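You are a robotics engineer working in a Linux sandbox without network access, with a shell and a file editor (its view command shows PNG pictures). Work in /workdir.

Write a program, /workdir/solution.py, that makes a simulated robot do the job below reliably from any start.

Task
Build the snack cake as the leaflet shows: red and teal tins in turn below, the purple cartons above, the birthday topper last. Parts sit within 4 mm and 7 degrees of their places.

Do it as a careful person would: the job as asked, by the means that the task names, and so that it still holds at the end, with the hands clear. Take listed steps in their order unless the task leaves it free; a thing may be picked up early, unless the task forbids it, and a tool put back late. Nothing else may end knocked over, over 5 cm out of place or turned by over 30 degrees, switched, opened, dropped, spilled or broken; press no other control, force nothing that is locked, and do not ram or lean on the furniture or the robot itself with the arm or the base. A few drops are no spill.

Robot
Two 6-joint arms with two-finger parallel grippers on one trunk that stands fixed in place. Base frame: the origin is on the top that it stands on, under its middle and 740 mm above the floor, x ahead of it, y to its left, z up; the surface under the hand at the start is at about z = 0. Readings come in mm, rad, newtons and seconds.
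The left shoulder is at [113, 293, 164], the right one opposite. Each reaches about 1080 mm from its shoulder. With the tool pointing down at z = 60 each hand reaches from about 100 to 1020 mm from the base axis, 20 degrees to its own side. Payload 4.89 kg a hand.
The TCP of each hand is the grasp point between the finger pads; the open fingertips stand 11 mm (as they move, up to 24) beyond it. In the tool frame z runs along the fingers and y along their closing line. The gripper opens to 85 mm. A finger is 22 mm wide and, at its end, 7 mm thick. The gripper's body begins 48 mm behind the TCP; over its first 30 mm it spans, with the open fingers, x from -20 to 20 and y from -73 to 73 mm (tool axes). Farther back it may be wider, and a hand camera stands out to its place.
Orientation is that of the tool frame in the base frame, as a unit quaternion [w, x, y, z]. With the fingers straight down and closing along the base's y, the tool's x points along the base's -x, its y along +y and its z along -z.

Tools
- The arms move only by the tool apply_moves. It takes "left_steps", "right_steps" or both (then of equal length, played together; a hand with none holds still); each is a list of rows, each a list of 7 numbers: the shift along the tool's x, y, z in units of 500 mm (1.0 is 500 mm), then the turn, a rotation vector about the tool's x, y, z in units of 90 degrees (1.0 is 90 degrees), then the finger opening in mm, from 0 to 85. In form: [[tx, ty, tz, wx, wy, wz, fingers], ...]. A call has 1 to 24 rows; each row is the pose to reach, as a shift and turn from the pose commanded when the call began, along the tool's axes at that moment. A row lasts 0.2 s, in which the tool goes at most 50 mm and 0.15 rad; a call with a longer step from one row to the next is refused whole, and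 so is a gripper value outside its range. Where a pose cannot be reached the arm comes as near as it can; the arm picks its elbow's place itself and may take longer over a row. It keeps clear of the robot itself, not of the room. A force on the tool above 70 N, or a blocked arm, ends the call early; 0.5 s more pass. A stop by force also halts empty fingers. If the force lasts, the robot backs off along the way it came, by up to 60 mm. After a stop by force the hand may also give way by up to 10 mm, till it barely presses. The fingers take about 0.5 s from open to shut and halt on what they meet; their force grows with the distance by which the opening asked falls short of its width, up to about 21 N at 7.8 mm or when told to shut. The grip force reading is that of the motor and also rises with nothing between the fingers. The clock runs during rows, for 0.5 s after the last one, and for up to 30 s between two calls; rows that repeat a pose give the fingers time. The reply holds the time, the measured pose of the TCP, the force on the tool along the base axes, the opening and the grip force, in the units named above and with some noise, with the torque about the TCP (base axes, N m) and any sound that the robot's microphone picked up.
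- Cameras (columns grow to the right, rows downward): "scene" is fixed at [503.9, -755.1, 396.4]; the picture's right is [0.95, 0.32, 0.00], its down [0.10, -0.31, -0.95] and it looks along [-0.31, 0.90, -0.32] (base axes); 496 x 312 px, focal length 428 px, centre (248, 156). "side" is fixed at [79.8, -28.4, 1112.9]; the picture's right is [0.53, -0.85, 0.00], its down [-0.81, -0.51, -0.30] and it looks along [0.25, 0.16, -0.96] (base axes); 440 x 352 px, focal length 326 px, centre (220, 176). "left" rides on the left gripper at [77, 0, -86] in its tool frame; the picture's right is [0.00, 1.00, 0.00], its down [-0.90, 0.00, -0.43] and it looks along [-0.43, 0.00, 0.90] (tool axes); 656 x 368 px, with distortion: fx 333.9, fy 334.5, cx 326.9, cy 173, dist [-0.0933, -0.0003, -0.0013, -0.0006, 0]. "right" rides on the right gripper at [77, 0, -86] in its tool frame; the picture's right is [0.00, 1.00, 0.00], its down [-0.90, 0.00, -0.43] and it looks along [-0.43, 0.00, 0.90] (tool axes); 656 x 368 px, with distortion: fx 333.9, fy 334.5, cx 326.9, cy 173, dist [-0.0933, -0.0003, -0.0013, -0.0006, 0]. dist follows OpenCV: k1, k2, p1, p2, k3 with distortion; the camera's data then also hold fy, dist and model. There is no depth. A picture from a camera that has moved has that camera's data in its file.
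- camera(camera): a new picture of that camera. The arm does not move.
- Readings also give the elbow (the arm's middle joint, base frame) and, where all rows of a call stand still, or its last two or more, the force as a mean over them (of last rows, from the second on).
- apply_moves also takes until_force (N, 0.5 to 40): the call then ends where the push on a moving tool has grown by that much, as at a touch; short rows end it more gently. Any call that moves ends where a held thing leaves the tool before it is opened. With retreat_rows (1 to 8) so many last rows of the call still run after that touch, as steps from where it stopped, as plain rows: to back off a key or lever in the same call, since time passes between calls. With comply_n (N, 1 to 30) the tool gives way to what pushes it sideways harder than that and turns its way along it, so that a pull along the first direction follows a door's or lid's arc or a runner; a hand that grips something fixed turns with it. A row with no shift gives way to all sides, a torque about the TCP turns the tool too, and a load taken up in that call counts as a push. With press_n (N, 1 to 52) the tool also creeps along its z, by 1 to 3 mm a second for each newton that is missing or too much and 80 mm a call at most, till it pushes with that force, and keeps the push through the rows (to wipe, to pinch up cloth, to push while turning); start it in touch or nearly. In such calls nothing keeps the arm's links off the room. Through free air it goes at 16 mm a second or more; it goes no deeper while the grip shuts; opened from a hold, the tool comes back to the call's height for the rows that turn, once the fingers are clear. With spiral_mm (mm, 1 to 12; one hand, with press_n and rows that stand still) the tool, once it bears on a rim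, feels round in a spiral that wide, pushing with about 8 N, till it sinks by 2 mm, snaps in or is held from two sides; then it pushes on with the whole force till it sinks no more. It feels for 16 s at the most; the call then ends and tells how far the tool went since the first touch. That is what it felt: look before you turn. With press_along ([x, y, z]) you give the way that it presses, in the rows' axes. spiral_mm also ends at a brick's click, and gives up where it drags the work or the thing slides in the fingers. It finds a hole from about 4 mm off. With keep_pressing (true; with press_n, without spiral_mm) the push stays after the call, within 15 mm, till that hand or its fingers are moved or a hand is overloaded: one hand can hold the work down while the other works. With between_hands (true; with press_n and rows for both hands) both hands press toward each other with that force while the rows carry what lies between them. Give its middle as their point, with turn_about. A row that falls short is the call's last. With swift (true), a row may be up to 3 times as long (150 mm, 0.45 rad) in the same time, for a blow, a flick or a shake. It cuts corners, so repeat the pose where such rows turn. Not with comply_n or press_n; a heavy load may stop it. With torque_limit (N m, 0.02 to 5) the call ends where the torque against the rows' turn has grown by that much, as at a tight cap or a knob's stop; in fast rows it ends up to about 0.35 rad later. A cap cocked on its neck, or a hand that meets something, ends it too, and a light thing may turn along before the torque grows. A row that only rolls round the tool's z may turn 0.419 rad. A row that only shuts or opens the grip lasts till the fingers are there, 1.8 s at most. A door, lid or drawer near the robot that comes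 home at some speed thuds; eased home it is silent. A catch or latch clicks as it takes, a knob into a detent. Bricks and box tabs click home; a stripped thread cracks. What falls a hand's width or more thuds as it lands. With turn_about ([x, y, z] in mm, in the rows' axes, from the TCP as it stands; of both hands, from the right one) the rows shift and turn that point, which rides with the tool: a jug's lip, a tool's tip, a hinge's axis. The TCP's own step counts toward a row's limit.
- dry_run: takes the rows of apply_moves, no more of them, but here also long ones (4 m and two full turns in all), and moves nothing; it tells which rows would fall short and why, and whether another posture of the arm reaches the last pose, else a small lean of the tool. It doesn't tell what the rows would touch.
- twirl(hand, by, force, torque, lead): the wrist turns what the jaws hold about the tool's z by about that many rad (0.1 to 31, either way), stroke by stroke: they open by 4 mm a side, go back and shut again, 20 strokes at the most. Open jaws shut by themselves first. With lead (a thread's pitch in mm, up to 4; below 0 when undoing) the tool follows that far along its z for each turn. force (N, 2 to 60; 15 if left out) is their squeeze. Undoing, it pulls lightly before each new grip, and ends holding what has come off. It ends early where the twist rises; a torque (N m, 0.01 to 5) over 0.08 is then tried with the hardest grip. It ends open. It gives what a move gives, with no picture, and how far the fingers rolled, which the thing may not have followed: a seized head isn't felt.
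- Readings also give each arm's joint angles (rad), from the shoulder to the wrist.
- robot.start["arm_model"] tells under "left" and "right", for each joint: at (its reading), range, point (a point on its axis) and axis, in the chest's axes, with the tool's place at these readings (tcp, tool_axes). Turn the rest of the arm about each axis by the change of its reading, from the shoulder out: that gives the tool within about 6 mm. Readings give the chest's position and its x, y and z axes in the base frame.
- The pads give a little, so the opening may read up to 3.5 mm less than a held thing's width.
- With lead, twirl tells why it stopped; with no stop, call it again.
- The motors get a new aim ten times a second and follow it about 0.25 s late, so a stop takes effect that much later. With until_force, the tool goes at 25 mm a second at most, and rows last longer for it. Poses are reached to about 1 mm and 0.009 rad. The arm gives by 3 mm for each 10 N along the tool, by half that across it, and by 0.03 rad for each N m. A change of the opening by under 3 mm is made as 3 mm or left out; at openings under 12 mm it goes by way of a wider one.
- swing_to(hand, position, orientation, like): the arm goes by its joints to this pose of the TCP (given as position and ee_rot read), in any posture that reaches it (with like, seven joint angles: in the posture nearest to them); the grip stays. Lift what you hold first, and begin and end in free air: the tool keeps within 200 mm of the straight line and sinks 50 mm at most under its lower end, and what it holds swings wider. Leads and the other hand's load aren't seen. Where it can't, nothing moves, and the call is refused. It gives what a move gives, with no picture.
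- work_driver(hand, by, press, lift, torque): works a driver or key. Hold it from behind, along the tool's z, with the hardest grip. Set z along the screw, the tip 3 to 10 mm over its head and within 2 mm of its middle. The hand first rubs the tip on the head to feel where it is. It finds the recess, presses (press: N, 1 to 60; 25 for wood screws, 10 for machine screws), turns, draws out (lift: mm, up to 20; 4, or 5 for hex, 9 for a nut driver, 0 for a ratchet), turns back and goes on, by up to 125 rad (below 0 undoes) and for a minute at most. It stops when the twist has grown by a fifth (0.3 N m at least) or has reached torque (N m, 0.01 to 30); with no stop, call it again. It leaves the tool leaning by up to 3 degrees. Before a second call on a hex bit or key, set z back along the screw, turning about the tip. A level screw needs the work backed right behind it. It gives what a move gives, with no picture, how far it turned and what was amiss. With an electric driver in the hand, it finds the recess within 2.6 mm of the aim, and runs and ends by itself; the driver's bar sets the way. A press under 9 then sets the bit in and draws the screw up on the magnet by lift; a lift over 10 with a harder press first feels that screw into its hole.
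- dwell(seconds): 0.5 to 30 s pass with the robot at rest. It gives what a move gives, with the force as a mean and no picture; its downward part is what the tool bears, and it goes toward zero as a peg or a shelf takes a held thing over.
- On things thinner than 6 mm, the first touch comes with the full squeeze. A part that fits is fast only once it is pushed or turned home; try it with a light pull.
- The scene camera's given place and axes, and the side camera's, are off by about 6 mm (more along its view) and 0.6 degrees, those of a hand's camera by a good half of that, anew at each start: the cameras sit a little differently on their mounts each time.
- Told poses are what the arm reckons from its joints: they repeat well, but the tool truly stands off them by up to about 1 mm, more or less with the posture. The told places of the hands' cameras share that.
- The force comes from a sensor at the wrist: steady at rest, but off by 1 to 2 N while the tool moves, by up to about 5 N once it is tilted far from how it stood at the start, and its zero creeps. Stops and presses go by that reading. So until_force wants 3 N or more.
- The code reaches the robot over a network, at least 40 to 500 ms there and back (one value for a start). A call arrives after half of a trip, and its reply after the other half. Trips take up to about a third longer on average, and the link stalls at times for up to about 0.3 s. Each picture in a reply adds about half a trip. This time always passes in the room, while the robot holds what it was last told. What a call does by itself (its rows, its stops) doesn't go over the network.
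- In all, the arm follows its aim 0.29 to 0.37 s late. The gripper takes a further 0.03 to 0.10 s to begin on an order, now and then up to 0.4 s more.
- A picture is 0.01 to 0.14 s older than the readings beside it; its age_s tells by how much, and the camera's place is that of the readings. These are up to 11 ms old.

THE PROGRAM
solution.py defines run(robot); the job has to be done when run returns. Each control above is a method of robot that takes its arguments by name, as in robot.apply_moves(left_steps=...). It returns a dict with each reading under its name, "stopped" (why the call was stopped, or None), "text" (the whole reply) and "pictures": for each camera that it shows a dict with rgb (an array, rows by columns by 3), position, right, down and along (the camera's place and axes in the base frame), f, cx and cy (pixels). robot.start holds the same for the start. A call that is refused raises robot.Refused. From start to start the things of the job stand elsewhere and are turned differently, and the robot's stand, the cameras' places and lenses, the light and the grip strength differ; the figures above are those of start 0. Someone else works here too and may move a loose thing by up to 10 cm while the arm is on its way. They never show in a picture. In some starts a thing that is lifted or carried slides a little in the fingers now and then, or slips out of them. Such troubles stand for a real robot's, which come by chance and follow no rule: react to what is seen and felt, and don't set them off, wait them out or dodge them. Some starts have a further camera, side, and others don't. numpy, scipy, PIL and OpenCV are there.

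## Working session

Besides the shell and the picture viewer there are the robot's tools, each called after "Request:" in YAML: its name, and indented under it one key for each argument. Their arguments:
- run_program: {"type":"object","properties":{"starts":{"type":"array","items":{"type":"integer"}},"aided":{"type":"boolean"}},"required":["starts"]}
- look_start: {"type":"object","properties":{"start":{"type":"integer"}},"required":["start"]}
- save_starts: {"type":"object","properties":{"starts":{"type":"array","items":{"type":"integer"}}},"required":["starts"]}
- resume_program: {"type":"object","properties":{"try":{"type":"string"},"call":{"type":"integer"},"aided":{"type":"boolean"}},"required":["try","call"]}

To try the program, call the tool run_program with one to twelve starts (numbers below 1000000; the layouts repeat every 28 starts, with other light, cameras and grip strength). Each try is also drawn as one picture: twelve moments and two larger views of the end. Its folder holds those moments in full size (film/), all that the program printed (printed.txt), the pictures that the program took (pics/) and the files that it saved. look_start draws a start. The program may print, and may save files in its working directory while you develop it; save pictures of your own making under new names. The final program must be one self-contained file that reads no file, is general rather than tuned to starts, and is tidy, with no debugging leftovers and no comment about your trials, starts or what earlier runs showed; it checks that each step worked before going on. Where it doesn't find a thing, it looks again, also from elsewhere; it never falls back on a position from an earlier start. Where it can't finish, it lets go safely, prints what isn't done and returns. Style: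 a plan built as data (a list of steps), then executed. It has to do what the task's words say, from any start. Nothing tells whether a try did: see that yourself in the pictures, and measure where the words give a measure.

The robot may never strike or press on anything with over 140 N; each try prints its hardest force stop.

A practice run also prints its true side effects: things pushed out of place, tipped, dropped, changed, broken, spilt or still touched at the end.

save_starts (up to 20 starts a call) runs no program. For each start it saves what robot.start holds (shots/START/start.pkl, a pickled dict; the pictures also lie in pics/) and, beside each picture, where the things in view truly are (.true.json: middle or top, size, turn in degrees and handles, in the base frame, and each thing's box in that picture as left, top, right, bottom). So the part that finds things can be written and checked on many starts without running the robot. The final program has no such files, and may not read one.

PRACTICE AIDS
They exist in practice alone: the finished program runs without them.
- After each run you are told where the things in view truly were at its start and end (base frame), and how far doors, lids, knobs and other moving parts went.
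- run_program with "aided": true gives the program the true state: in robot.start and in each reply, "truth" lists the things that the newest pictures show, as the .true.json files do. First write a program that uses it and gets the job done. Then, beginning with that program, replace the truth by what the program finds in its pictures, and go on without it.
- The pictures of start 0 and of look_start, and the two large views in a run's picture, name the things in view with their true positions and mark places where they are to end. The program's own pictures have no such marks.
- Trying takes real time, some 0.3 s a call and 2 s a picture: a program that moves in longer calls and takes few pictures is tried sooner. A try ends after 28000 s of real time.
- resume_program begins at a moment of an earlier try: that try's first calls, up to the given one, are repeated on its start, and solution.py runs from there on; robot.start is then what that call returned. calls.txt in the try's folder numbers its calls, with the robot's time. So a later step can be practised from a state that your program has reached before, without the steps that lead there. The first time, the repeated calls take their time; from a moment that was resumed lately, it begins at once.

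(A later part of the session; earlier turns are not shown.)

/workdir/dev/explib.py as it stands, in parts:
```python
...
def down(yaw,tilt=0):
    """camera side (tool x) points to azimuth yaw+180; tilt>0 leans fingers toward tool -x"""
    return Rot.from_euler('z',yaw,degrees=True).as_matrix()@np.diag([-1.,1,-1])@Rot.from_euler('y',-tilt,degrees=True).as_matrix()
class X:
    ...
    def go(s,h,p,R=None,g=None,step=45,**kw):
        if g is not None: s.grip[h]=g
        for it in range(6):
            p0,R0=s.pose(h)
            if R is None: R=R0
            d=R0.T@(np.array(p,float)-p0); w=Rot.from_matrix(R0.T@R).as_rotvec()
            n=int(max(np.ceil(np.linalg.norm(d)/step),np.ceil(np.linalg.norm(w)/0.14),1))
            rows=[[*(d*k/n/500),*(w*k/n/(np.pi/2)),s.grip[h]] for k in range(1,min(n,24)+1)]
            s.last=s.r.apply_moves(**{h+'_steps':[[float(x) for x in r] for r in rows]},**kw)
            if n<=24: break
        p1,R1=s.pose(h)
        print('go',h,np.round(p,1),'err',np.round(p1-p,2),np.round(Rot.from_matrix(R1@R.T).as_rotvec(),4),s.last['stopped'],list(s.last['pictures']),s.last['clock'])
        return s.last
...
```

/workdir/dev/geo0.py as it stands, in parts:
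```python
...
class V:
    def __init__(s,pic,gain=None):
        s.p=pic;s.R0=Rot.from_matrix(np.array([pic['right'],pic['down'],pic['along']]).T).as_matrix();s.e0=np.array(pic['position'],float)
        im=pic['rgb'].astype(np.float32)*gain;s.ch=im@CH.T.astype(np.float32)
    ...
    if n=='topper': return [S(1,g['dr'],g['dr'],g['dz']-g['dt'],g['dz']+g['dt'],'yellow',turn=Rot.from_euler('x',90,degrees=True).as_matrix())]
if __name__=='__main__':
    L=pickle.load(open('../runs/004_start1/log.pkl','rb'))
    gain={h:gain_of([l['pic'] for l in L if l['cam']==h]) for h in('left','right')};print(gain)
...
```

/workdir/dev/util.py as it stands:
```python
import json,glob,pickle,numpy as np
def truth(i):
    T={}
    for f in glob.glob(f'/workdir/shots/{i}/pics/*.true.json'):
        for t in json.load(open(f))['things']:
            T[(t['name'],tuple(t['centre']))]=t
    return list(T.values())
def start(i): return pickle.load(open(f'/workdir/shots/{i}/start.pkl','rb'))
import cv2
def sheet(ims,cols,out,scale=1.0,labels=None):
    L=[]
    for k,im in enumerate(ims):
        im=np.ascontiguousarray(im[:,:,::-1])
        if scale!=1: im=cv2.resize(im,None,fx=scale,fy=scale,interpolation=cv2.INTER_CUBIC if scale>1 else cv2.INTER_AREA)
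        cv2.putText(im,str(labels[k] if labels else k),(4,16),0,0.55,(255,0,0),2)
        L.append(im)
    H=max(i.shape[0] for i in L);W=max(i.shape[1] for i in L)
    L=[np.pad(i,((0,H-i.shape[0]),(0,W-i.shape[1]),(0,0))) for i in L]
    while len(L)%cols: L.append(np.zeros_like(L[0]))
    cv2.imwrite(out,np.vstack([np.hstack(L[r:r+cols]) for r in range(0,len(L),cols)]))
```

View /workdir/dev/a.png

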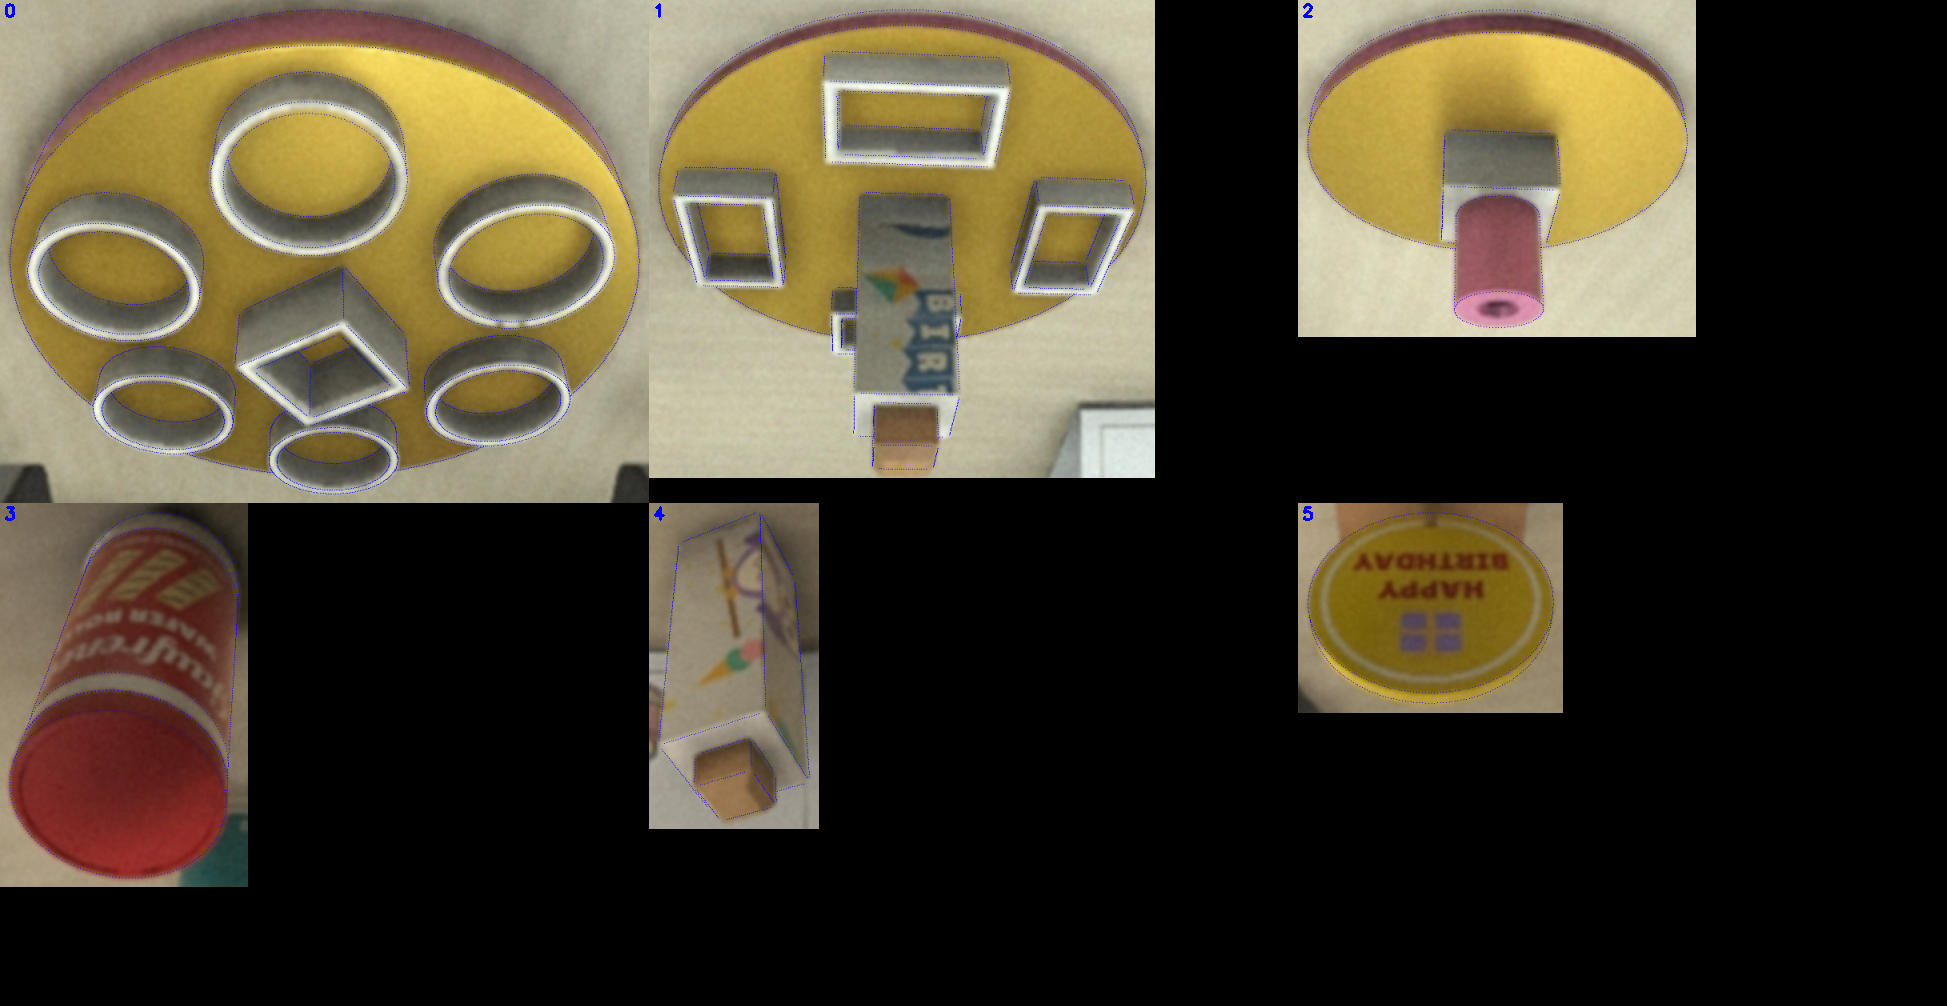

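```bash
cd /workdir/dev; cat > ortho.py <<'E'
from util import *
from scipy.spatial.transform import Rotation as Rot
def proj(p,X):
    R=np.array([p['right'],p['down'],p['along']]).T;c=(X-np.array(p['position']))@R;x=c[...,0]/c[...,2];y=c[...,1]/c[...,2]
    if 'dist' in p:
        r=x*x+y*y;f=1+p['dist'][0]*r;x,y=x*f,y*f
    return p['f']*x+p['cx']-.5,p['f']*y+p['cy']-.5
def ortho(p,O,A,B,ra,rb,s,step):
    a=np.arange(ra[0],ra[1],1/s);b=np.arange(rb[1],rb[0],-1/s);X=np.array(O)+a[None,:,None]*np.array(A)+b[:,None,None]*np.array(B)
    u,v=proj(p,X);im=cv2.remap(p['rgb'],u.astype('f4'),v.astype('f4'),cv2.INTER_CUBIC);im=(255*(im/255.)**.6).astype('u1');o=im.copy()
    for g in range(-2000,2000,step):
        x=int((g-ra[0])*s);y=int((rb[1]-g)*s)
        cv2.line(o,(x,0),(x,9999),(0,255,0),1);cv2.line(o,(0,y),(9999,y),(0,255,0),1)
    im=cv2.addWeighted(im,.75,o,.25,0)
    for g in range(-2000,2000,step*2):
        x=int((g-ra[0])*s);y=int((rb[1]-g)*s)
        cv2.putText(im,str(g),(x-10,im.shape[0]-4),0,.35,(255,0,0));cv2.putText(im,str(g),(2,y+3),0,.35,(255,0,0))
    return im
if __name__=='__main__':
    L=pickle.load(open('../runs/004_start1/log.pkl','rb'))
    ims=[]
    for i in (29,30,32): ims.append(ortho(L[i]['pic'],[400,330,260],[1,0,0],[0,0,1],(-110,110),(-40,200),2,10))
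    ims.append(ortho(L[28]['pic'],[400,330,260],[1,0,0],[0,0,1],(-110,110),(-40,200),2,10))
    s=start(5);ims.append(ortho(s['pictures']['scene'],s['left_position'],[1,0,0],[0,0,1],(-110,110),(-40,200),2,10))
    s=start(2);ims.append(ortho(s['pictures']['scene'],[0,0,0],[1,0,0],[0,0,1],(-300,140),(-20,460),1,20))
    s=start(13);ims.append(ortho(s['pictures']['scene'],[0,0,0],[1,0,0],[0,0,1],(-600,500),(-20,1180),.4,50))
    s=start(1);ims.append(ortho(s['pictures']['side'],[0,0,80],[0,-1,0],[1,0,0],(-110,110),(-140,100),2,10))
    sheet(ims,4,'a.png')
E
python3 ortho.py
```

```text
(no output)
```

View /workdir/dev/a.png

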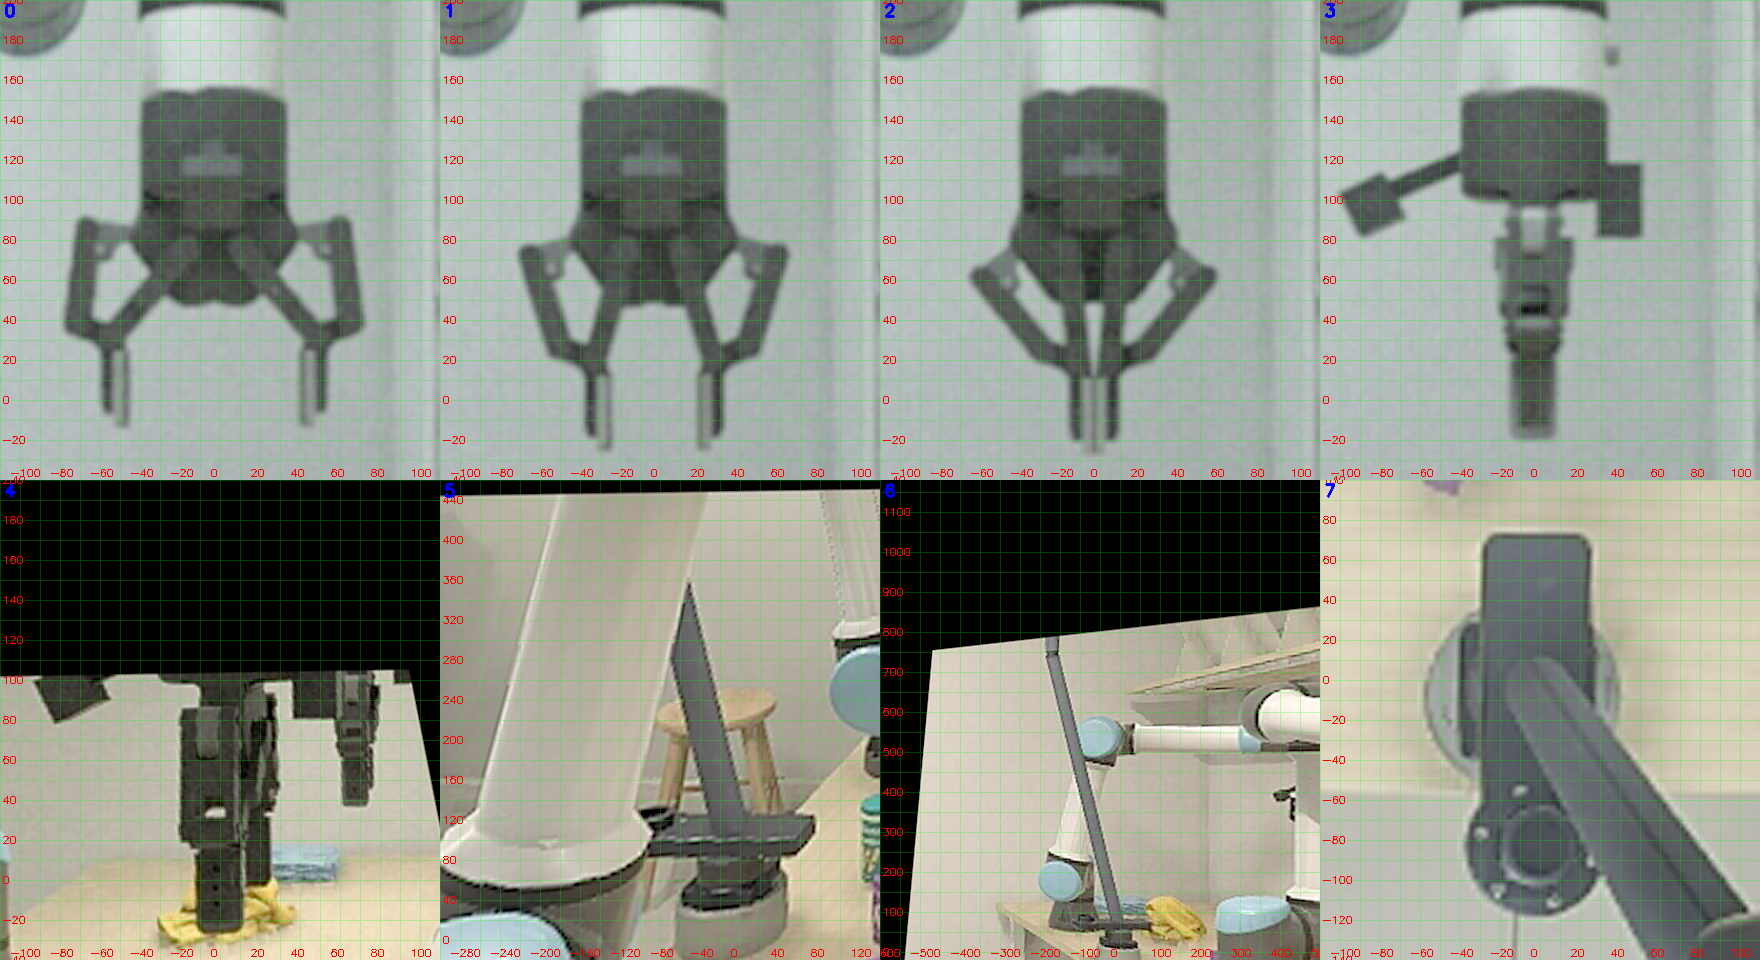

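```bash
cd /workdir; mkdir -p src; cat > src/10_maths.py <<'E'
# ---------------------------------------------------------------- poses

UP = np.array([0.0, 0.0, 1.0])


def spin(axis, degrees):
    return Rotation.from_euler(axis, degrees, degrees=True).as_matrix()


def pose(at=(0, 0, 0), turn=None):
    """A 4 x 4 pose from a place (mm) and a rotation matrix."""
    T = np.eye(4)
    T[:3, 3] = at
    if turn is not None:
        T[:3, :3] = turn
    return T


def inverse(T):
    return pose(-T[:3, :3].T @ T[:3, 3], T[:3, :3].T)


def carried(T, points):
    return points @ T[:3, :3].T + T[:3, 3]


def shifted(T, by):
    return pose(T[:3, 3] + by, T[:3, :3])


def nudged(T, delta):
    """T shifted by delta[:3] and turned about its own origin by delta[3:]."""
    return pose(T[:3, 3] + delta[:3], Rotation.from_rotvec(delta[3:]).as_matrix() @ T[:3, :3])


def change(A, B):
    """The nudge that takes pose A to pose B."""
    return np.r_[B[:3, 3] - A[:3, 3], Rotation.from_matrix(B[:3, :3] @ A[:3, :3].T).as_rotvec()]


def between(A, B, step=8.0):
    """Poses along the straight way from A to B, both included."""
    delta = change(A, B)
    count = int(max(norm(delta[:3]), 150 * norm(delta[3:])) / step) + 1
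    return [nudged(A, delta * k / count) for k in range(count + 1)]


def heading(T):
    return math.degrees(math.atan2(T[1, 0], T[0, 0]))


def lean(T):
    return math.degrees(math.acos(np.clip(T[2, 2], -1, 1)))


def wrapped(angle, period=360.0):
    return (angle + period / 2) % period - period / 2
E
cat > src/00_head.py <<'E'
"""Builds the snack cake that the leaflet shows."""
import itertools
import math
from dataclasses import dataclass, field

import cv2
import numpy as np
from numpy.linalg import norm
from scipy import ndimage
from scipy.spatial.transform import Rotation
E
cat > dev/kin0.py <<'E'
exec(open('/workdir/src/00_head.py').read());exec(open('/workdir/src/10_maths.py').read())
LIM=np.array([[-2.967,2.967],[-1.658,1.955],[.035,2.862],[-1.152,4.765],[-2.967,2.967],[-3.054,3.054]])
def ik(T,side):
    M=np.diag([1,side,1.]);R=M@T[:3,:3]@M;W=M@T[:3,3]-242*R[:,2]-[60,-420,164]
    r2=W[0]**2+W[1]**2-134**2
    if r2<1: return None
    rad=np.sqrt(r2);q1=np.arctan2(W[1],W[0])-np.arctan2(134,rad)
    N=spin('z',-np.degrees(q1))@R@np.diag([-1,1,-1.]);phi,b,g=Rotation.from_matrix(N).as_euler('YXZ')
    a=rad-100*np.cos(phi);h=W[2]+100*np.sin(phi);c=(a*a+h*h-425**2-392**2)/(2*425*392)
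    if abs(c)>1: return None
    q3=np.arccos(c);q2=np.arctan2(a,h)-np.arctan2(392*np.sin(q3),425+392*c)
    q=np.array([q1,q2,q3,q2+q3-phi,np.pi/2-b,-g])
    return q if ((q>LIM[:,0])&(q<LIM[:,1])).all() else None
if __name__=='__main__':
    import pickle
    L=pickle.load(open('../runs/004_start1/log.pkl','rb'))
    for l in L[::4]:
        h=l['cam'];r=l['read'];w=r[h+'_ee_rot'];T=pose(r[h+'_position'],Rotation.from_quat([*w[1:],w[0]]).as_matrix())
        print(h,np.round(ik(T,1 if h=='right' else -1)-np.delete(r[h+'_joint angles'],2),3))
        p=l['pic'];C=pose(p['position'],np.array([p['right'],p['down'],p['along']]).T);print('   ',np.round((inverse(T)@C)[:3].ravel(),3))
    import sys;sys.path.insert(0,'.');from util import *
    s=start(13)
    def plane(p,a,b):
        d=[np.array(p['along'])+np.array(p['right'])*(u-p['cx'])/p['f']+np.array(p['down'])*(v-p['cy'])/p['f'] for u,v in(a,b)];n=np.cross(*d);return n,n@p['position']
    n1,c1=plane(s['pictures']['side'],(0,184),(335,352));n2,c2=plane(s['pictures']['scene'],(112,4),(352,44));print('shelf',np.linalg.solve([n1,n2,[0,1,0]],[c1,c2,400]))
E
cd dev; python3 kin0.py; cd ..
(cat dev/explib.py; sed -n '3,$p' src/00_head.py; cat src/10_maths.py; sed -n '2,/^if __name__/p' dev/kin0.py | head -n -1; cat <<'E'
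def run(robot):
    x=X(robot); rng=np.random.default_rng(0)
    def rd(r): return np.r_[r['right_position'],r['right_ee_rot']]
    def mv(rows,**kw):
        x.last=robot.apply_moves(right_steps=[[float(v) for v in r] for r in rows],**kw); return rd(x.last)
    def cam():
        p=robot.camera(camera='right')['pictures']['right']; return np.r_[p['position'],p['along'],p['right']]
    for p,R in (([380,0,250],down(40)),([300,-200,200],down(-30))):
        x.go('right',p,R); print('after',rd(x.last))
        for k in range(3): x.last=robot.dwell(seconds=0.5); print('dwell',rd(x.last),x.last['right_force'])
        a=rd(x.last)
        for d in ([.2,0,0],[.2,0,0],[.2,0,0],[-.5,0,0],[0,.3,0],[0,.3,0],[0,-.3,0],[0,-1,0],[0,0,5],[0,0,5],[0,0,-10],[0,0,30],[0,0,-30],[0,0,0]):
            R0=x.pose('right')[1];b=mv([[*(np.array(d)/500),0,0,0,85]]);print(d,np.round(R0.T@(b-a)[:3],2),np.round(b[3:],3),x.last['clock']);a=b
        for w in ([.003,0,0],[.003,0,0],[-.003,0,0],[0,.003,0],[0,0,.003],[0,0,.003]):
            R0=x.pose('right')[1];b=mv([[0,0,0,*(np.array(w)/np.pi*2),85]]);print(w,np.round(R0.T@(b-a)[:3],2),np.round(Rot.from_matrix(R0.T@x.pose('right')[1]).as_rotvec(),4));a=b
        for d in (20,-20):
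            R0=x.pose('right')[1];b=mv([[0,0,d/500,0,0,0,85]],until_force=4);print('uf',d,np.round(R0.T@(b-a)[:3],2),np.round(b[3:],3),x.last['clock']);a=b
    x.go('right',[300,-600,300],down(-30))
    x.go('left',[400,300,300],down(0))
    out=[]
    p0,R0=x.pose('left')
    while len(out)<260:
        a=rng.uniform(-1.9,1.3);r=rng.uniform(100,330) if len(out)<200 else rng.uniform(250,500)
        if len(out)>=200: a=rng.uniform(-1.9,-1.2)
        T=pose([60+r*np.cos(a),420+r*np.sin(a),rng.uniform(50,300)],down(rng.uniform(-180,180),rng.choice([0,0,-30,-15,15,30,45])))
        q=ik(T,-1)
        if q is None: continue
        mid=pose([60+420*np.cos(a),420+420*np.sin(a),300],down(np.degrees(a)))
        if len(out)>=200: mid=pose([300,T[1,3],300],down(-30))
        rows=[[*(R0.T@(P[:3,3]-p0)/500),*(Rot.from_matrix(R0.T@P[:3,:3]).as_rotvec()/np.pi*2),50] for P in (mid,pose(mid[:3,3],T[:3,:3]),T)]
        try: t=robot.dry_run(left_steps=[[float(v) for v in r] for r in rows])['text']
        except robot.Refused as e: t='REF '+str(e)
        out.append((T,q,t))
    pickle.dump(out,open('dry.pkl','wb'))
E
) > solution.py
```

```text
right [-0.001  0.001 -0.    -0.001 -0.001 -0.001]
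    [-1.0000e-03 -9.0200e-01 -4.3100e-01  7.6526e+01  1.0000e+00  0.0000e+00
 -2.0000e-03  4.4800e-01  2.0000e-03 -4.3100e-01  9.0200e-01 -8.7152e+01]
right [ 0.     0.001 -0.001 -0.001  0.    -0.   ]
    [-1.0000e-03 -9.0300e-01 -4.2900e-01  7.6863e+01  1.0000e+00 -2.0000e-03
  2.0000e-03  6.0500e-01 -2.0000e-03 -4.2900e-01  9.0300e-01 -8.7415e+01]
right [ 0.     0.001 -0.001 -0.002 -0.001  0.002]
    [-1.0000e-03 -9.0200e-01 -4.3100e-01  7.6581e+01  1.0000e+00  1.0000e-03
 -4.0000e-03 -1.1200e-01  4.0000e-03 -4.3200e-01  9.0200e-01 -8.7382e+01]
right [ 0.001 -0.001  0.     0.001 -0.     0.001]
    [-1.00e-03 -9.02e-01 -4.32e-01  7.62e+01  1.00e+00 -1.00e-03  1.00e-03
  5.20e-02 -1.00e-03 -4.32e-01  9.02e-01 -8.73e+01]
right [ 0.002 -0.002  0.001  0.003  0.001  0.002]
    [-1.0000e-03 -9.0300e-01 -4.3100e-01  7.6065e+01  1.0000e+00 -1.0000e-03
 -0.0000e+00 -4.7600e-01  0.0000e+00 -4.3100e-01  9.0300e-01 -8.7034e+01]
left [-0.001 -0.001  0.    -0.001 -0.001 -0.001]
    [-0.0000e+00 -9.0100e-01 -4.3300e-01  7.7951e+01  1.0000e+00 -1.0000e-03
  1.0000e-03  1.9600e-01 -1.0000e-03 -4.3300e-01  9.0100e-01 -8.6119e+01]
left [ 0.001 -0.    -0.001 -0.     0.    -0.   ]
    [-0.0000e+00 -9.0200e-01 -4.3100e-01  7.7069e+01  1.0000e+00  0.0000e+00
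 -0.0000e+00 -6.3000e-02  0.0000e+00 -4.3100e-01  9.0200e-01 -8.7286e+01]
right [ 0.     0.    -0.001 -0.004 -0.001 -0.003]
    [ 0.0000e+00 -9.0200e-01 -4.3100e-01  7.5720e+01  1.0000e+00  2.0000e-03
 -3.0000e-03 -2.3800e-01  3.0000e-03 -4.3100e-01  9.0200e-01 -8.6398e+01]
right [ 0.     0.001 -0.001 -0.001 -0.001 -0.001]
    [ 1.0000e-03 -9.0300e-01 -4.3000e-01  7.5776e+01  1.0000e+00  2.0000e-03
 -1.0000e-03 -6.4100e-01  2.0000e-03 -4.3000e-01  9.0300e-01 -8.6480e+01]
shelf [424.49706121 400.         703.91086001]
```

Request:
run_program:
  starts: [1]

```text
start 1: the program ran to its end; ended at 97 s after 314 calls; force stops 0; side effects: none; picture: runs/005_start1/film.png
truly, at the start (base frame, mm): round cake board middle [372.0, 93.0, 19.0], turned -147.0 degrees; square pillar middle [491.0, 276.0, 52.0], turned 25.0 degrees; red wafer roll tin middle [290.0, 319.0, 45.0], turned -23.0 degrees; teal wafer roll tin middle [327.0, 418.0, 45.0], turned -9.0 degrees; red wafer roll tin middle [207.0, 468.0, 45.0], turned 151.0 degrees; teal wafer roll tin middle [362.0, 527.0, 45.0], turned -22.0 degrees; red wafer roll tin middle [185.0, 162.0, 45.0], turned -161.0 degrees; teal wafer roll tin middle [384.0, 305.0, 45.0], turned 100.0 degrees; middle tier middle [396.0, -189.0, 42.0], turned -3.0 degrees; plum drop carton middle [129.0, 36.0, 31.0], turned 159.0 degrees; plum drop carton middle [100.0, -271.0, 31.0], turned 143.0 degrees; plum drop carton middle [105.0, -173.0, 31.0], turned 148.0 degrees; plum drop carton middle [250.0, -160.0, 31.0], turned -75.0 degrees; top tier middle [407.0, -347.0, 22.0], turned 96.0 degrees; birthday topper middle [428.0, 422.0, 57.0], turned -113.0 degrees; leaflet middle [624.0, 100.0, 133.0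], turned -90.0 degrees
truly, at the end (base frame, mm): round cake board middle [372.0, 93.0, 19.0], turned -147.0 degrees; square pillar middle [491.0, 276.0, 52.0], turned 25.0 degrees; red wafer roll tin middle [290.0, 319.0, 45.0], turned -23.0 degrees; teal wafer roll tin middle [327.0, 418.0, 45.0], turned -9.0 degrees; red wafer roll tin middle [207.0, 468.0, 45.0], turned 151.0 degrees; teal wafer roll tin middle [362.0, 527.0, 45.0], turned -22.0 degrees; red wafer roll tin middle [185.0, 162.0, 45.0], turned -161.0 degrees; teal wafer roll tin middle [384.0, 305.0, 45.0], turned 100.0 degrees; middle tier middle [396.0, -189.0, 42.0], turned -3.0 degrees; plum drop carton middle [129.0, 36.0, 31.0], turned 159.0 degrees; plum drop carton middle [100.0, -271.0, 31.0], turned 143.0 degrees; plum drop carton middle [105.0, -173.0, 31.0], turned 148.0 degrees; plum drop carton middle [250.0, -160.0, 31.0], turned -75.0 degrees; top tier middle [407.0, -347.0, 22.0], turned 96.0 degrees; birthday topper middle [428.0, 422.0, 57.0], turned -113.0 degrees; yellow t-shirt middle [307.0, -719.0, 32.0], its own corners (two of the hem, then the upper outer ends) [[386.0, -715.0, 1.0], [314.0, -723.0, 1.0], [258.0, -621.0, 1.0], [362.0, -796.0, 1.0]], the middle of its top edge [223.0, -697.0, 5.0], 20% lying open
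  0.939 -0.001] 15.6
[0, 0, 30] [-0.58  0.34 29.7 ] [ 0.    -0.343  0.939 -0.001] 16.6
[0, 0, -30] [  0.23  -0.15 -30.6 ] [ 0.001 -0.343  0.939 -0.001] 17.5
[0, 0, 0] [-0.28  0.02  0.  ] [ 0.001 -0.343  0.939 -0.001] 18.5
[0.003, 0, 0] [0. 0. 0.] [0. 0. 0.]
[0.003, 0, 0] [0. 0. 0.] [0. 0. 0.]
[-0.003, 0, 0] [0. 0. 0.] [0. 0. 0.]
[0, 0.003, 0] [0. 0. 0.] [0. 0. 0.]
[0, 0, 0.003] [0. 0. 0.] [0. 0. 0.]
[0, 0, 0.003] [ 0.08  0.06 -0.  ] [0.     0.     0.0108]
uf 20 [-0.27 -0.06 19.9 ] [ 0.001 -0.339  0.941 -0.001] 25.7
uf -20 [  0.25  -0.22 -19.3 ] [ 0.001 -0.339  0.941 -0.001] 27.3
go right [ 300 -200  200] err [-0.6  0.6  0.7] [0.     0.     0.0016] None [] 29.8
after [ 2.994e+02 -1.994e+02  2.007e+02  0.000e+00  2.580e-01  9.660e-01
  0.000e+00]
dwell [ 2.996e+02 -1.991e+02  2.009e+02 -1.000e-03  2.560e-01  9.670e-01
 -2.000e-03] [0.1, 0.5, -0.1]
dwell [ 2.997e+02 -1.991e+02  2.009e+02 -1.000e-03  2.560e-01  9.670e-01
 -2.000e-03] [0.2, 0.4, 0.1]
dwell [ 2.997e+02 -1.991e+02  2.009e+02 -1.000e-03  2.560e-01  9.670e-01
 -2.000e-03] [0.2, 0.3, -0.1]
[0.2, 0, 0] [ 0.09 -0.05  0.  ] [-0.001  0.256  0.967 -0.002] 34.2
[0.2, 0, 0] [0. 0. 0.] [-0.001  0.256  0.967 -0.002] 35.1
[0.2, 0, 0] [-0.09  0.05 -0.  ] [-0.001  0.256  0.967 -0.002] 36.1
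[-0.5, 0, 0] [ 0.09 -0.05  0.  ] [-0.001  0.256  0.967 -0.002] 37.0
[0, 0.3, 0] [0. 0. 0.] [-0.001  0.256  0.967 -0.002] 38.0
[0, 0.3, 0] [-0.09  0.05 -0.  ] [-0.001  0.256  0.967 -0.002] 39.0
[0, -0.3, 0] [0. 0. 0.] [-0.001  0.256  0.967 -0.002] 39.9
[0, -1, 0] [-0.73 -1.08  0.  ] [-0.001  0.256  0.967 -0.002] 40.9
[0, 0, 5] [0.13 0.06 4.3 ] [-0.001  0.256  0.967 -0.002] 41.8
[0, 0, 5] [-0.22  0.26  4.9 ] [-0.001  0.256  0.967 -0.002] 42.8
[0, 0, -10] [ 0.39 -0.38 -9.5 ] [-0.001  0.256  0.967 -0.002] 43.7
[0, 0, 30] [-0.25  0.14 30.3 ] [-0.001  0.256  0.967 -0.002] 44.7
[0, 0, -30] [  0.36  -0.55 -30.1 ] [ 0.     0.256  0.967 -0.001] 45.6
[0, 0, 0] [-0.09  0.05 -0.2 ] [ 0.     0.257  0.966 -0.002] 46.6
[0.003, 0, 0] [0. 0. 0.] [0. 0. 0.]
[0.003, 0, 0] [0. 0. 0.] [0. 0. 0.]
[-0.003, 0, 0] [0. 0. 0.] [0. 0. 0.]
[0, 0.003, 0] [0. 0. 0.] [0. 0. 0.]
[0, 0, 0.003] [-0.09  0.05 -0.  ] [0.0021 0.0077 0.0082]
[0, 0, 0.003] [-0.   0.   0.1] [0. 0. 0.]
uf 20 [-0.24  0.53 20.2 ] [-0.004  0.261  0.965 -0.002] 53.8
uf -20 [  0.39  -0.27 -20.3 ] [-0.004  0.261  0.965 -0.002] 55.4
go right [ 300 -600  300] err [-0.6 -0.3  1.2] [ 0.0019 -0.0005 -0.0022] None [] 58.1
go left [400 300 300] err [-0.7  0.2  0.6] [0.006 0.    0.   ] None [] 59.7
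```

```bash
cd /workdir/runs/005_start1; head -22 printed.txt; cd ../../dev; python3 - <<'E'
import pickle,re
from collections import Counter
D=pickle.load(open('../runs/005_start1/dry.pkl','rb'))
print(Counter(re.sub(r'[\d.]+ (mm|rad)','#',t)[:150] for _,_,t in D).most_common(20))
E
```

```text
go right [380   0 250] err [-0.3 -0.2  0. ] [-0.0012 -0.0026  0.0042] None [] 1.7
after [ 3.797e+02 -2.000e-01  2.500e+02  1.000e-03 -3.440e-01  9.390e-01
 -1.000e-03]
dwell [ 3.801e+02 -1.000e-01  2.502e+02  1.000e-03 -3.430e-01  9.390e-01
 -1.000e-03] [0.3, -0.2, 0.1]
dwell [ 3.801e+02 -1.000e-01  2.502e+02  1.000e-03 -3.430e-01  9.390e-01
 -1.000e-03] [0.3, -0.2, 0.3]
dwell [ 3.801e+02 -1.000e-01  2.502e+02  1.000e-03 -3.430e-01  9.390e-01
 -1.000e-03] [0.2, 0.0, 0.2]
[0.2, 0, 0] [0. 0. 0.] [ 0.001 -0.343  0.939 -0.001] 6.1
[0.2, 0, 0] [ 0.06 -0.08  0.  ] [ 0.001 -0.343  0.939 -0.001] 7.0
[0.2, 0, 0] [0. 0. 0.] [ 0.001 -0.343  0.939 -0.001] 8.0
[-0.5, 0, 0] [-0.06  0.08 -0.  ] [ 0.001 -0.343  0.939 -0.001] 8.9
[0, 0.3, 0] [0. 0. 0.] [ 0.001 -0.343  0.939 -0.001] 9.9
[0, 0.3, 0] [0. 0. 0.] [ 0.001 -0.343  0.939 -0.001] 10.8
[0, -0.3, 0] [ 0.06 -0.08  0.  ] [ 0.001 -0.343  0.939 -0.001] 11.8
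[0, -1, 0] [-0.06  0.08 -0.  ] [ 0.001 -0.343  0.939 -0.001] 12.8
[0, 0, 5] [0.08 0.08 5.3 ] [ 0.001 -0.343  0.939 -0.001] 13.7
[0, 0, 5] [ 0.79 -0.76  5.1 ] [ 0.001 -0.343  0.939 -0.001] 14.7
[0, 0, -10] [ 0.13 -0.04 -9.5 ] [ 0.001 -0.343  0.939 -0.001] 15.6
[0, 0, 30] [-0.58  0.34 29.7 ] [ 0.    -0.343  0.939 -0.001] 16.6
[0, 0, -30] [  0.23  -0.15 -30.6 ] [ 0.001 -0.343  0.939 -0.001] 17.5
[('every row is in reach', 143), ("left hand would fall short: row 3 (row 3: the arm would meet the robot's body; short by # and #; no clear posture reaches the last pose from here; it ", 31), ('left hand would fall short: row 2, 3 (row 2: joint 6 at its end (1 is at the shoulder); short by # and #; another posture of the arm reaches the last ', 21), ("left hand would fall short: row 1, 2, 3 (row 1: the arm would meet the robot's body; short by # and #; another posture of the arm reaches the last pos", 11), ('left hand would fall short: row 2, 3 (row 2: joint 6 at its end (1 is at the shoulder); short by # and #; no clear posture reaches the last pose from ', 9), ("left hand would fall short: row 1, 2, 3 (row 1: the arm would meet the robot's body; short by # and #; no clear posture reaches the last pose from her", 6), ("left hand would fall short: row 3 (row 3: the arm would meet the robot's body; short by # and #; no clear posture reaches the last pose from here)", 6), ("left hand would fall short: row 3 (row 3: the arm would meet the robot's body; short by # and #; another posture of the arm reaches the last pose)", 5), ('left hand would fall short: row 2, 3 (row 2: the arm would meet the other arm; short by # and #; another posture of the arm reaches the last pose)', 5), ('left hand would fall short: row 3 (row 3: joint 6 at its end (1 is at the shoulder); short by # and #; another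 posture of the arm reaches the last pos', 5), ('left hand would fall short: row 3 (row 3: the arm would meet the other arm; short by # and #; no clear posture reaches the last pose from here; it doe', 4), ('left hand would fall short: row 2, 3 (row 2: the arm would meet the other arm; short by # and #; no clear posture reaches the last pose from here; it ', 3), ('left hand would fall short: row 3 (row 3: joint 6 at its end (1 is at the shoulder); short by # and #; no clear posture reaches the last pose from her', 3), ("left hand would fall short: row 1, 2 (row 1: the arm would meet the robot's body; short by # and #; another posture of the arm reaches the last pose)", 2), ('left hand would fall short: row 2, 3 (row 2: the arm would meet the other arm; short by # and #; no clear posture reaches the last pose from here)', 2), ("left hand would fall short: row 2, 3 (row 2: the arm would meet the robot's body; short by # and #; another posture of the arm reaches the last pose)", 1), ("left hand would fall short: row 2 (row 2: the arm would meet the robot's body; short by # and #; another posture of the arm reaches the last pose)", 1), ("left hand would fall short: row 2, 3 (row 2: the arm would meet the robot's body; short by # and #; no clear posture reaches the last pose from here; ", 1), ('left hand would fall short: row 3 (row 3: the arm would meet the other arm; short by # and #; no clear posture reaches the last pose from here)', 1)]
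```

```bash
cd /workdir; (cat dev/explib.py; cat <<'E'
def run(robot):
    x=X(robot)
    def mv(d,w=(0,0,0),n=1,**kw):
        row=[*(np.array(d)/500),*(np.array(w)/np.pi*2),85]
        x.last=robot.apply_moves(right_steps=[[float(v) for v in row]]*n,**kw)
    x.go('right',[380,0,200],down(0)); x.last=robot.dwell(seconds=1)
    p0,R0=x.pose('right');q0=np.array(x.last['right_joint angles'])
    c=np.zeros(3);cw=np.zeros(3)
    def step(d,w=(0,0,0),n=3,**kw):
        mv(d,w,n,**kw);c[:]+=d;cw[:]+=w;p,R=x.pose('right')
        print(np.round(c,2),np.round(cw*1000).astype(int),'|',np.round(R0.T@(p-p0)-c,1),np.round((Rot.from_matrix(R0.T@R).as_rotvec()-cw)*1000).astype(int),np.round((np.delete(x.last['right_joint angles']-q0,2))*1000).astype(int),x.last['clock'])
    for k in range(14): step([.3,0,0])
    for k in range(10): step([-.3,0,0])
    for k in range(12): step([0,0,1.5])
    for k in range(8): step([0,0,0],[0,.003,0])
    print('away and back')
    for k in range(5): step([0,0,-4]);step([0,0,4])
    print('slow')
    for k in range(5): step([0,0,3],n=2,until_force=4)
E
) > solution.py
```

```text
(no output)
```

Request:
run_program:
  starts: [1]
  aided: true

```text
start 1: the program ran to its end; ended at 82 s after 61 calls; force stops 0; side effects: none; picture: runs/006_start1/film.png
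truly, at the start (base frame, mm): round cake board middle [372.0, 93.0, 19.0], turned -147.0 degrees; square pillar middle [491.0, 276.0, 52.0], turned 25.0 degrees; red wafer roll tin middle [290.0, 319.0, 45.0], turned -23.0 degrees; teal wafer roll tin middle [327.0, 418.0, 45.0], turned -9.0 degrees; red wafer roll tin middle [207.0, 468.0, 45.0], turned 151.0 degrees; teal wafer roll tin middle [362.0, 527.0, 45.0], turned -22.0 degrees; red wafer roll tin middle [185.0, 162.0, 45.0], turned -161.0 degrees; teal wafer roll tin middle [384.0, 305.0, 45.0], turned 100.0 degrees; middle tier middle [396.0, -189.0, 42.0], turned -3.0 degrees; plum drop carton middle [129.0, 36.0, 31.0], turned 159.0 degrees; plum drop carton middle [100.0, -271.0, 31.0], turned 143.0 degrees; plum drop carton middle [105.0, -173.0, 31.0], turned 148.0 degrees; plum drop carton middle [250.0, -160.0, 31.0], turned -75.0 degrees; top tier middle [407.0, -347.0, 22.0], turned 96.0 degrees; birthday topper middle [428.0, 422.0, 57.0], turned -113.0 degrees; leaflet middle [624.0, 100.0, 133.0], turned -90.0 degrees
truly, at the end (base frame, mm): round cake board middle [372.0, 93.0, 19.0], turned -147.0 degrees; square pillar middle [491.0, 276.0, 52.0], turned 25.0 degrees; red wafer roll tin middle [290.0, 319.0, 45.0], turned -23.0 degrees; teal wafer roll tin middle [327.0, 418.0, 45.0], turned -9.0 degrees; red wafer roll tin middle [207.0, 468.0, 45.0], turned 151.0 degrees; teal wafer roll tin middle [362.0, 527.0, 45.0], turned -22.0 degrees; red wafer roll tin middle [185.0, 162.0, 45.0], turned -161.0 degrees; teal wafer roll tin middle [384.0, 305.0, 45.0], turned 100.0 degrees; middle tier middle [396.0, -189.0, 42.0], turned -3.0 degrees; plum drop carton middle [129.0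, 36.0, 31.0], turned 159.0 degrees; plum drop carton middle [100.0, -271.0, 31.0], turned 143.0 degrees; plum drop carton middle [105.0, -173.0, 31.0], turned 148.0 degrees; plum drop carton middle [250.0, -160.0, 31.0], turned -75.0 degrees; top tier middle [407.0, -347.0, 22.0], turned 96.0 degrees; birthday topper middle [428.0, 422.0, 57.0], turned -113.0 degrees; leaflet middle [624.0, 100.0, 133.0], turned -90.0 degrees
0 0] [ 0  5 15 21  0  2] 42.3
[1.2 0.  9. ] [0 0 0] | [0.3 0.  0.4] [0 0 0] [ 0  7 19 26  0  2] 43.7
[ 1.2  0.  10.5] [0 0 0] | [ 0.3  0.  -0.1] [0 0 0] [ 0  7 21 28  0  2] 45.0
[ 1.2  0.  12. ] [0 0 0] | [ 0.2 -0.1  0.3] [0 0 0] [ 0  9 24 33  0  2] 46.4
[ 1.2  0.  13.5] [0 0 0] | [ 0.2  0.  -0.1] [0 0 0] [ 0 11 26 36  0  2] 47.7
[ 1.2  0.  15. ] [0 0 0] | [0.2 0.1 0.5] [0 0 0] [ 0 12 29 42  0  2] 49.1
[ 1.2  0.  16.5] [0 0 0] | [ 0.4 -0.1  0.3] [0 0 0] [ 0 14 29 45  0  2] 50.4
[ 1.2  0.  18. ] [0 0 0] | [0.4 0.  0.6] [0 0 0] [ 0 16 33 50  0  2] 51.8
[ 1.2  0.  18. ] [0 3 0] | [0.3 0.  0.6] [ 0 -3  0] [ 0 16 33 49  0  2] 53.1
[ 1.2  0.  18. ] [0 6 0] | [0.3 0.  0.6] [0 2 0] [-2 18 29 40 -5  0] 54.5
[ 1.2  0.  18. ] [0 9 0] | [0.3 0.  0.6] [ 0 -1  0] [-2 18 29 40 -5  0] 55.8
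[ 1.2  0.  18. ] [ 0 12  0] | [0.3 0.  0.6] [ 0 -4  0] [-2 18 29 40 -5  0] 57.2
[ 1.2  0.  18. ] [ 0 15  0] | [0.2 0.  0.7] [0 3 0] [ -5  21  24  31 -11  -3] 58.5
[ 1.2  0.  18. ] [ 0 18  0] | [0.2 0.  0.7] [0 0 0] [ -5  21  24  31 -11  -3] 59.9
[ 1.2  0.  18. ] [ 0 21  0] | [0.2 0.  0.7] [ 0 -3  0] [ -5  21  24  31 -11  -3] 61.2
[ 1.2  0.  18. ] [ 0 24  0] | [0.  0.  0.7] [0 2 0] [ -7  23  19  22 -16  -5] 62.6
away and back
[ 1.2  0.  14. ] [ 0 24  0] | [ 0.  -0.1  0.6] [0 2 0] [ -7  19  14  12 -16  -5] 63.9
[ 1.2  0.  18. ] [ 0 24  0] | [ 0.  -0.1  0.4] [0 2 0] [ -7  23  19  22 -16  -5] 65.3
[ 1.2  0.  14. ] [ 0 24  0] | [0.  0.1 0.4] [0 2 0] [ -7  19  12  10 -16  -5] 66.6
[ 1.2  0.  18. ] [ 0 24  0] | [ 0.  -0.1  0.3] [0 2 0] [ -7  23  19  22 -16  -5] 68.0
[ 1.2  0.  14. ] [ 0 24  0] | [ 0.1 -0.1  0.3] [0 2 0] [ -7  19  12  12 -16  -5] 69.3
[ 1.2  0.  18. ] [ 0 24  0] | [-0.4  0.   0.6] [0 2 0] [ -7  23  19  22 -16  -5] 70.7
[ 1.2  0.  14. ] [ 0 24  0] | [0.  0.  0.6] [0 2 0] [ -7  19  12  12 -16  -5] 72.0
[ 1.2  0.  18. ] [ 0 24  0] | [-0.3 -0.2  0.4] [0 2 0] [ -7  23  19  21 -16  -5] 73.4
[ 1.2  0.  14. ] [ 0 24  0] | [-0.2  0.   0.3] [0 2 0] [ -7  19  12  10 -16  -5] 74.8
[ 1.2  0.  18. ] [ 0 24  0] | [-0.2  0.2  0.4] [0 2 0] [ -7  23  19  22 -16  -5] 76.1
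slow
[ 1.2  0.  21. ] [ 0 24  0] | [-0.4  0.   0.4] [0 2 0] [ -7  26  24  29 -16  -5] 77.2
[ 1.2  0.  24. ] [ 0 24  0] | [-0.2  0.   0.5] [0 2 0] [ -7  30  29  38 -16  -5] 78.4
[ 1.2  0.  27. ] [ 0 24  0] | [-0.2 -0.1  0.6] [0 2 0] [ -7  33  33  45 -16  -5] 79.6
[ 1.2  0.  30. ] [ 0 24  0] | [-0.1  0.1  0.4] [0 2 0] [ -7  35  38  54 -16  -5] 80.7
[ 1.2  0.  33. ] [ 0 24  0] | [0.9 0.  0.5] [0 2 0] [ -5  37  45  61 -16  -5] 81.9
```

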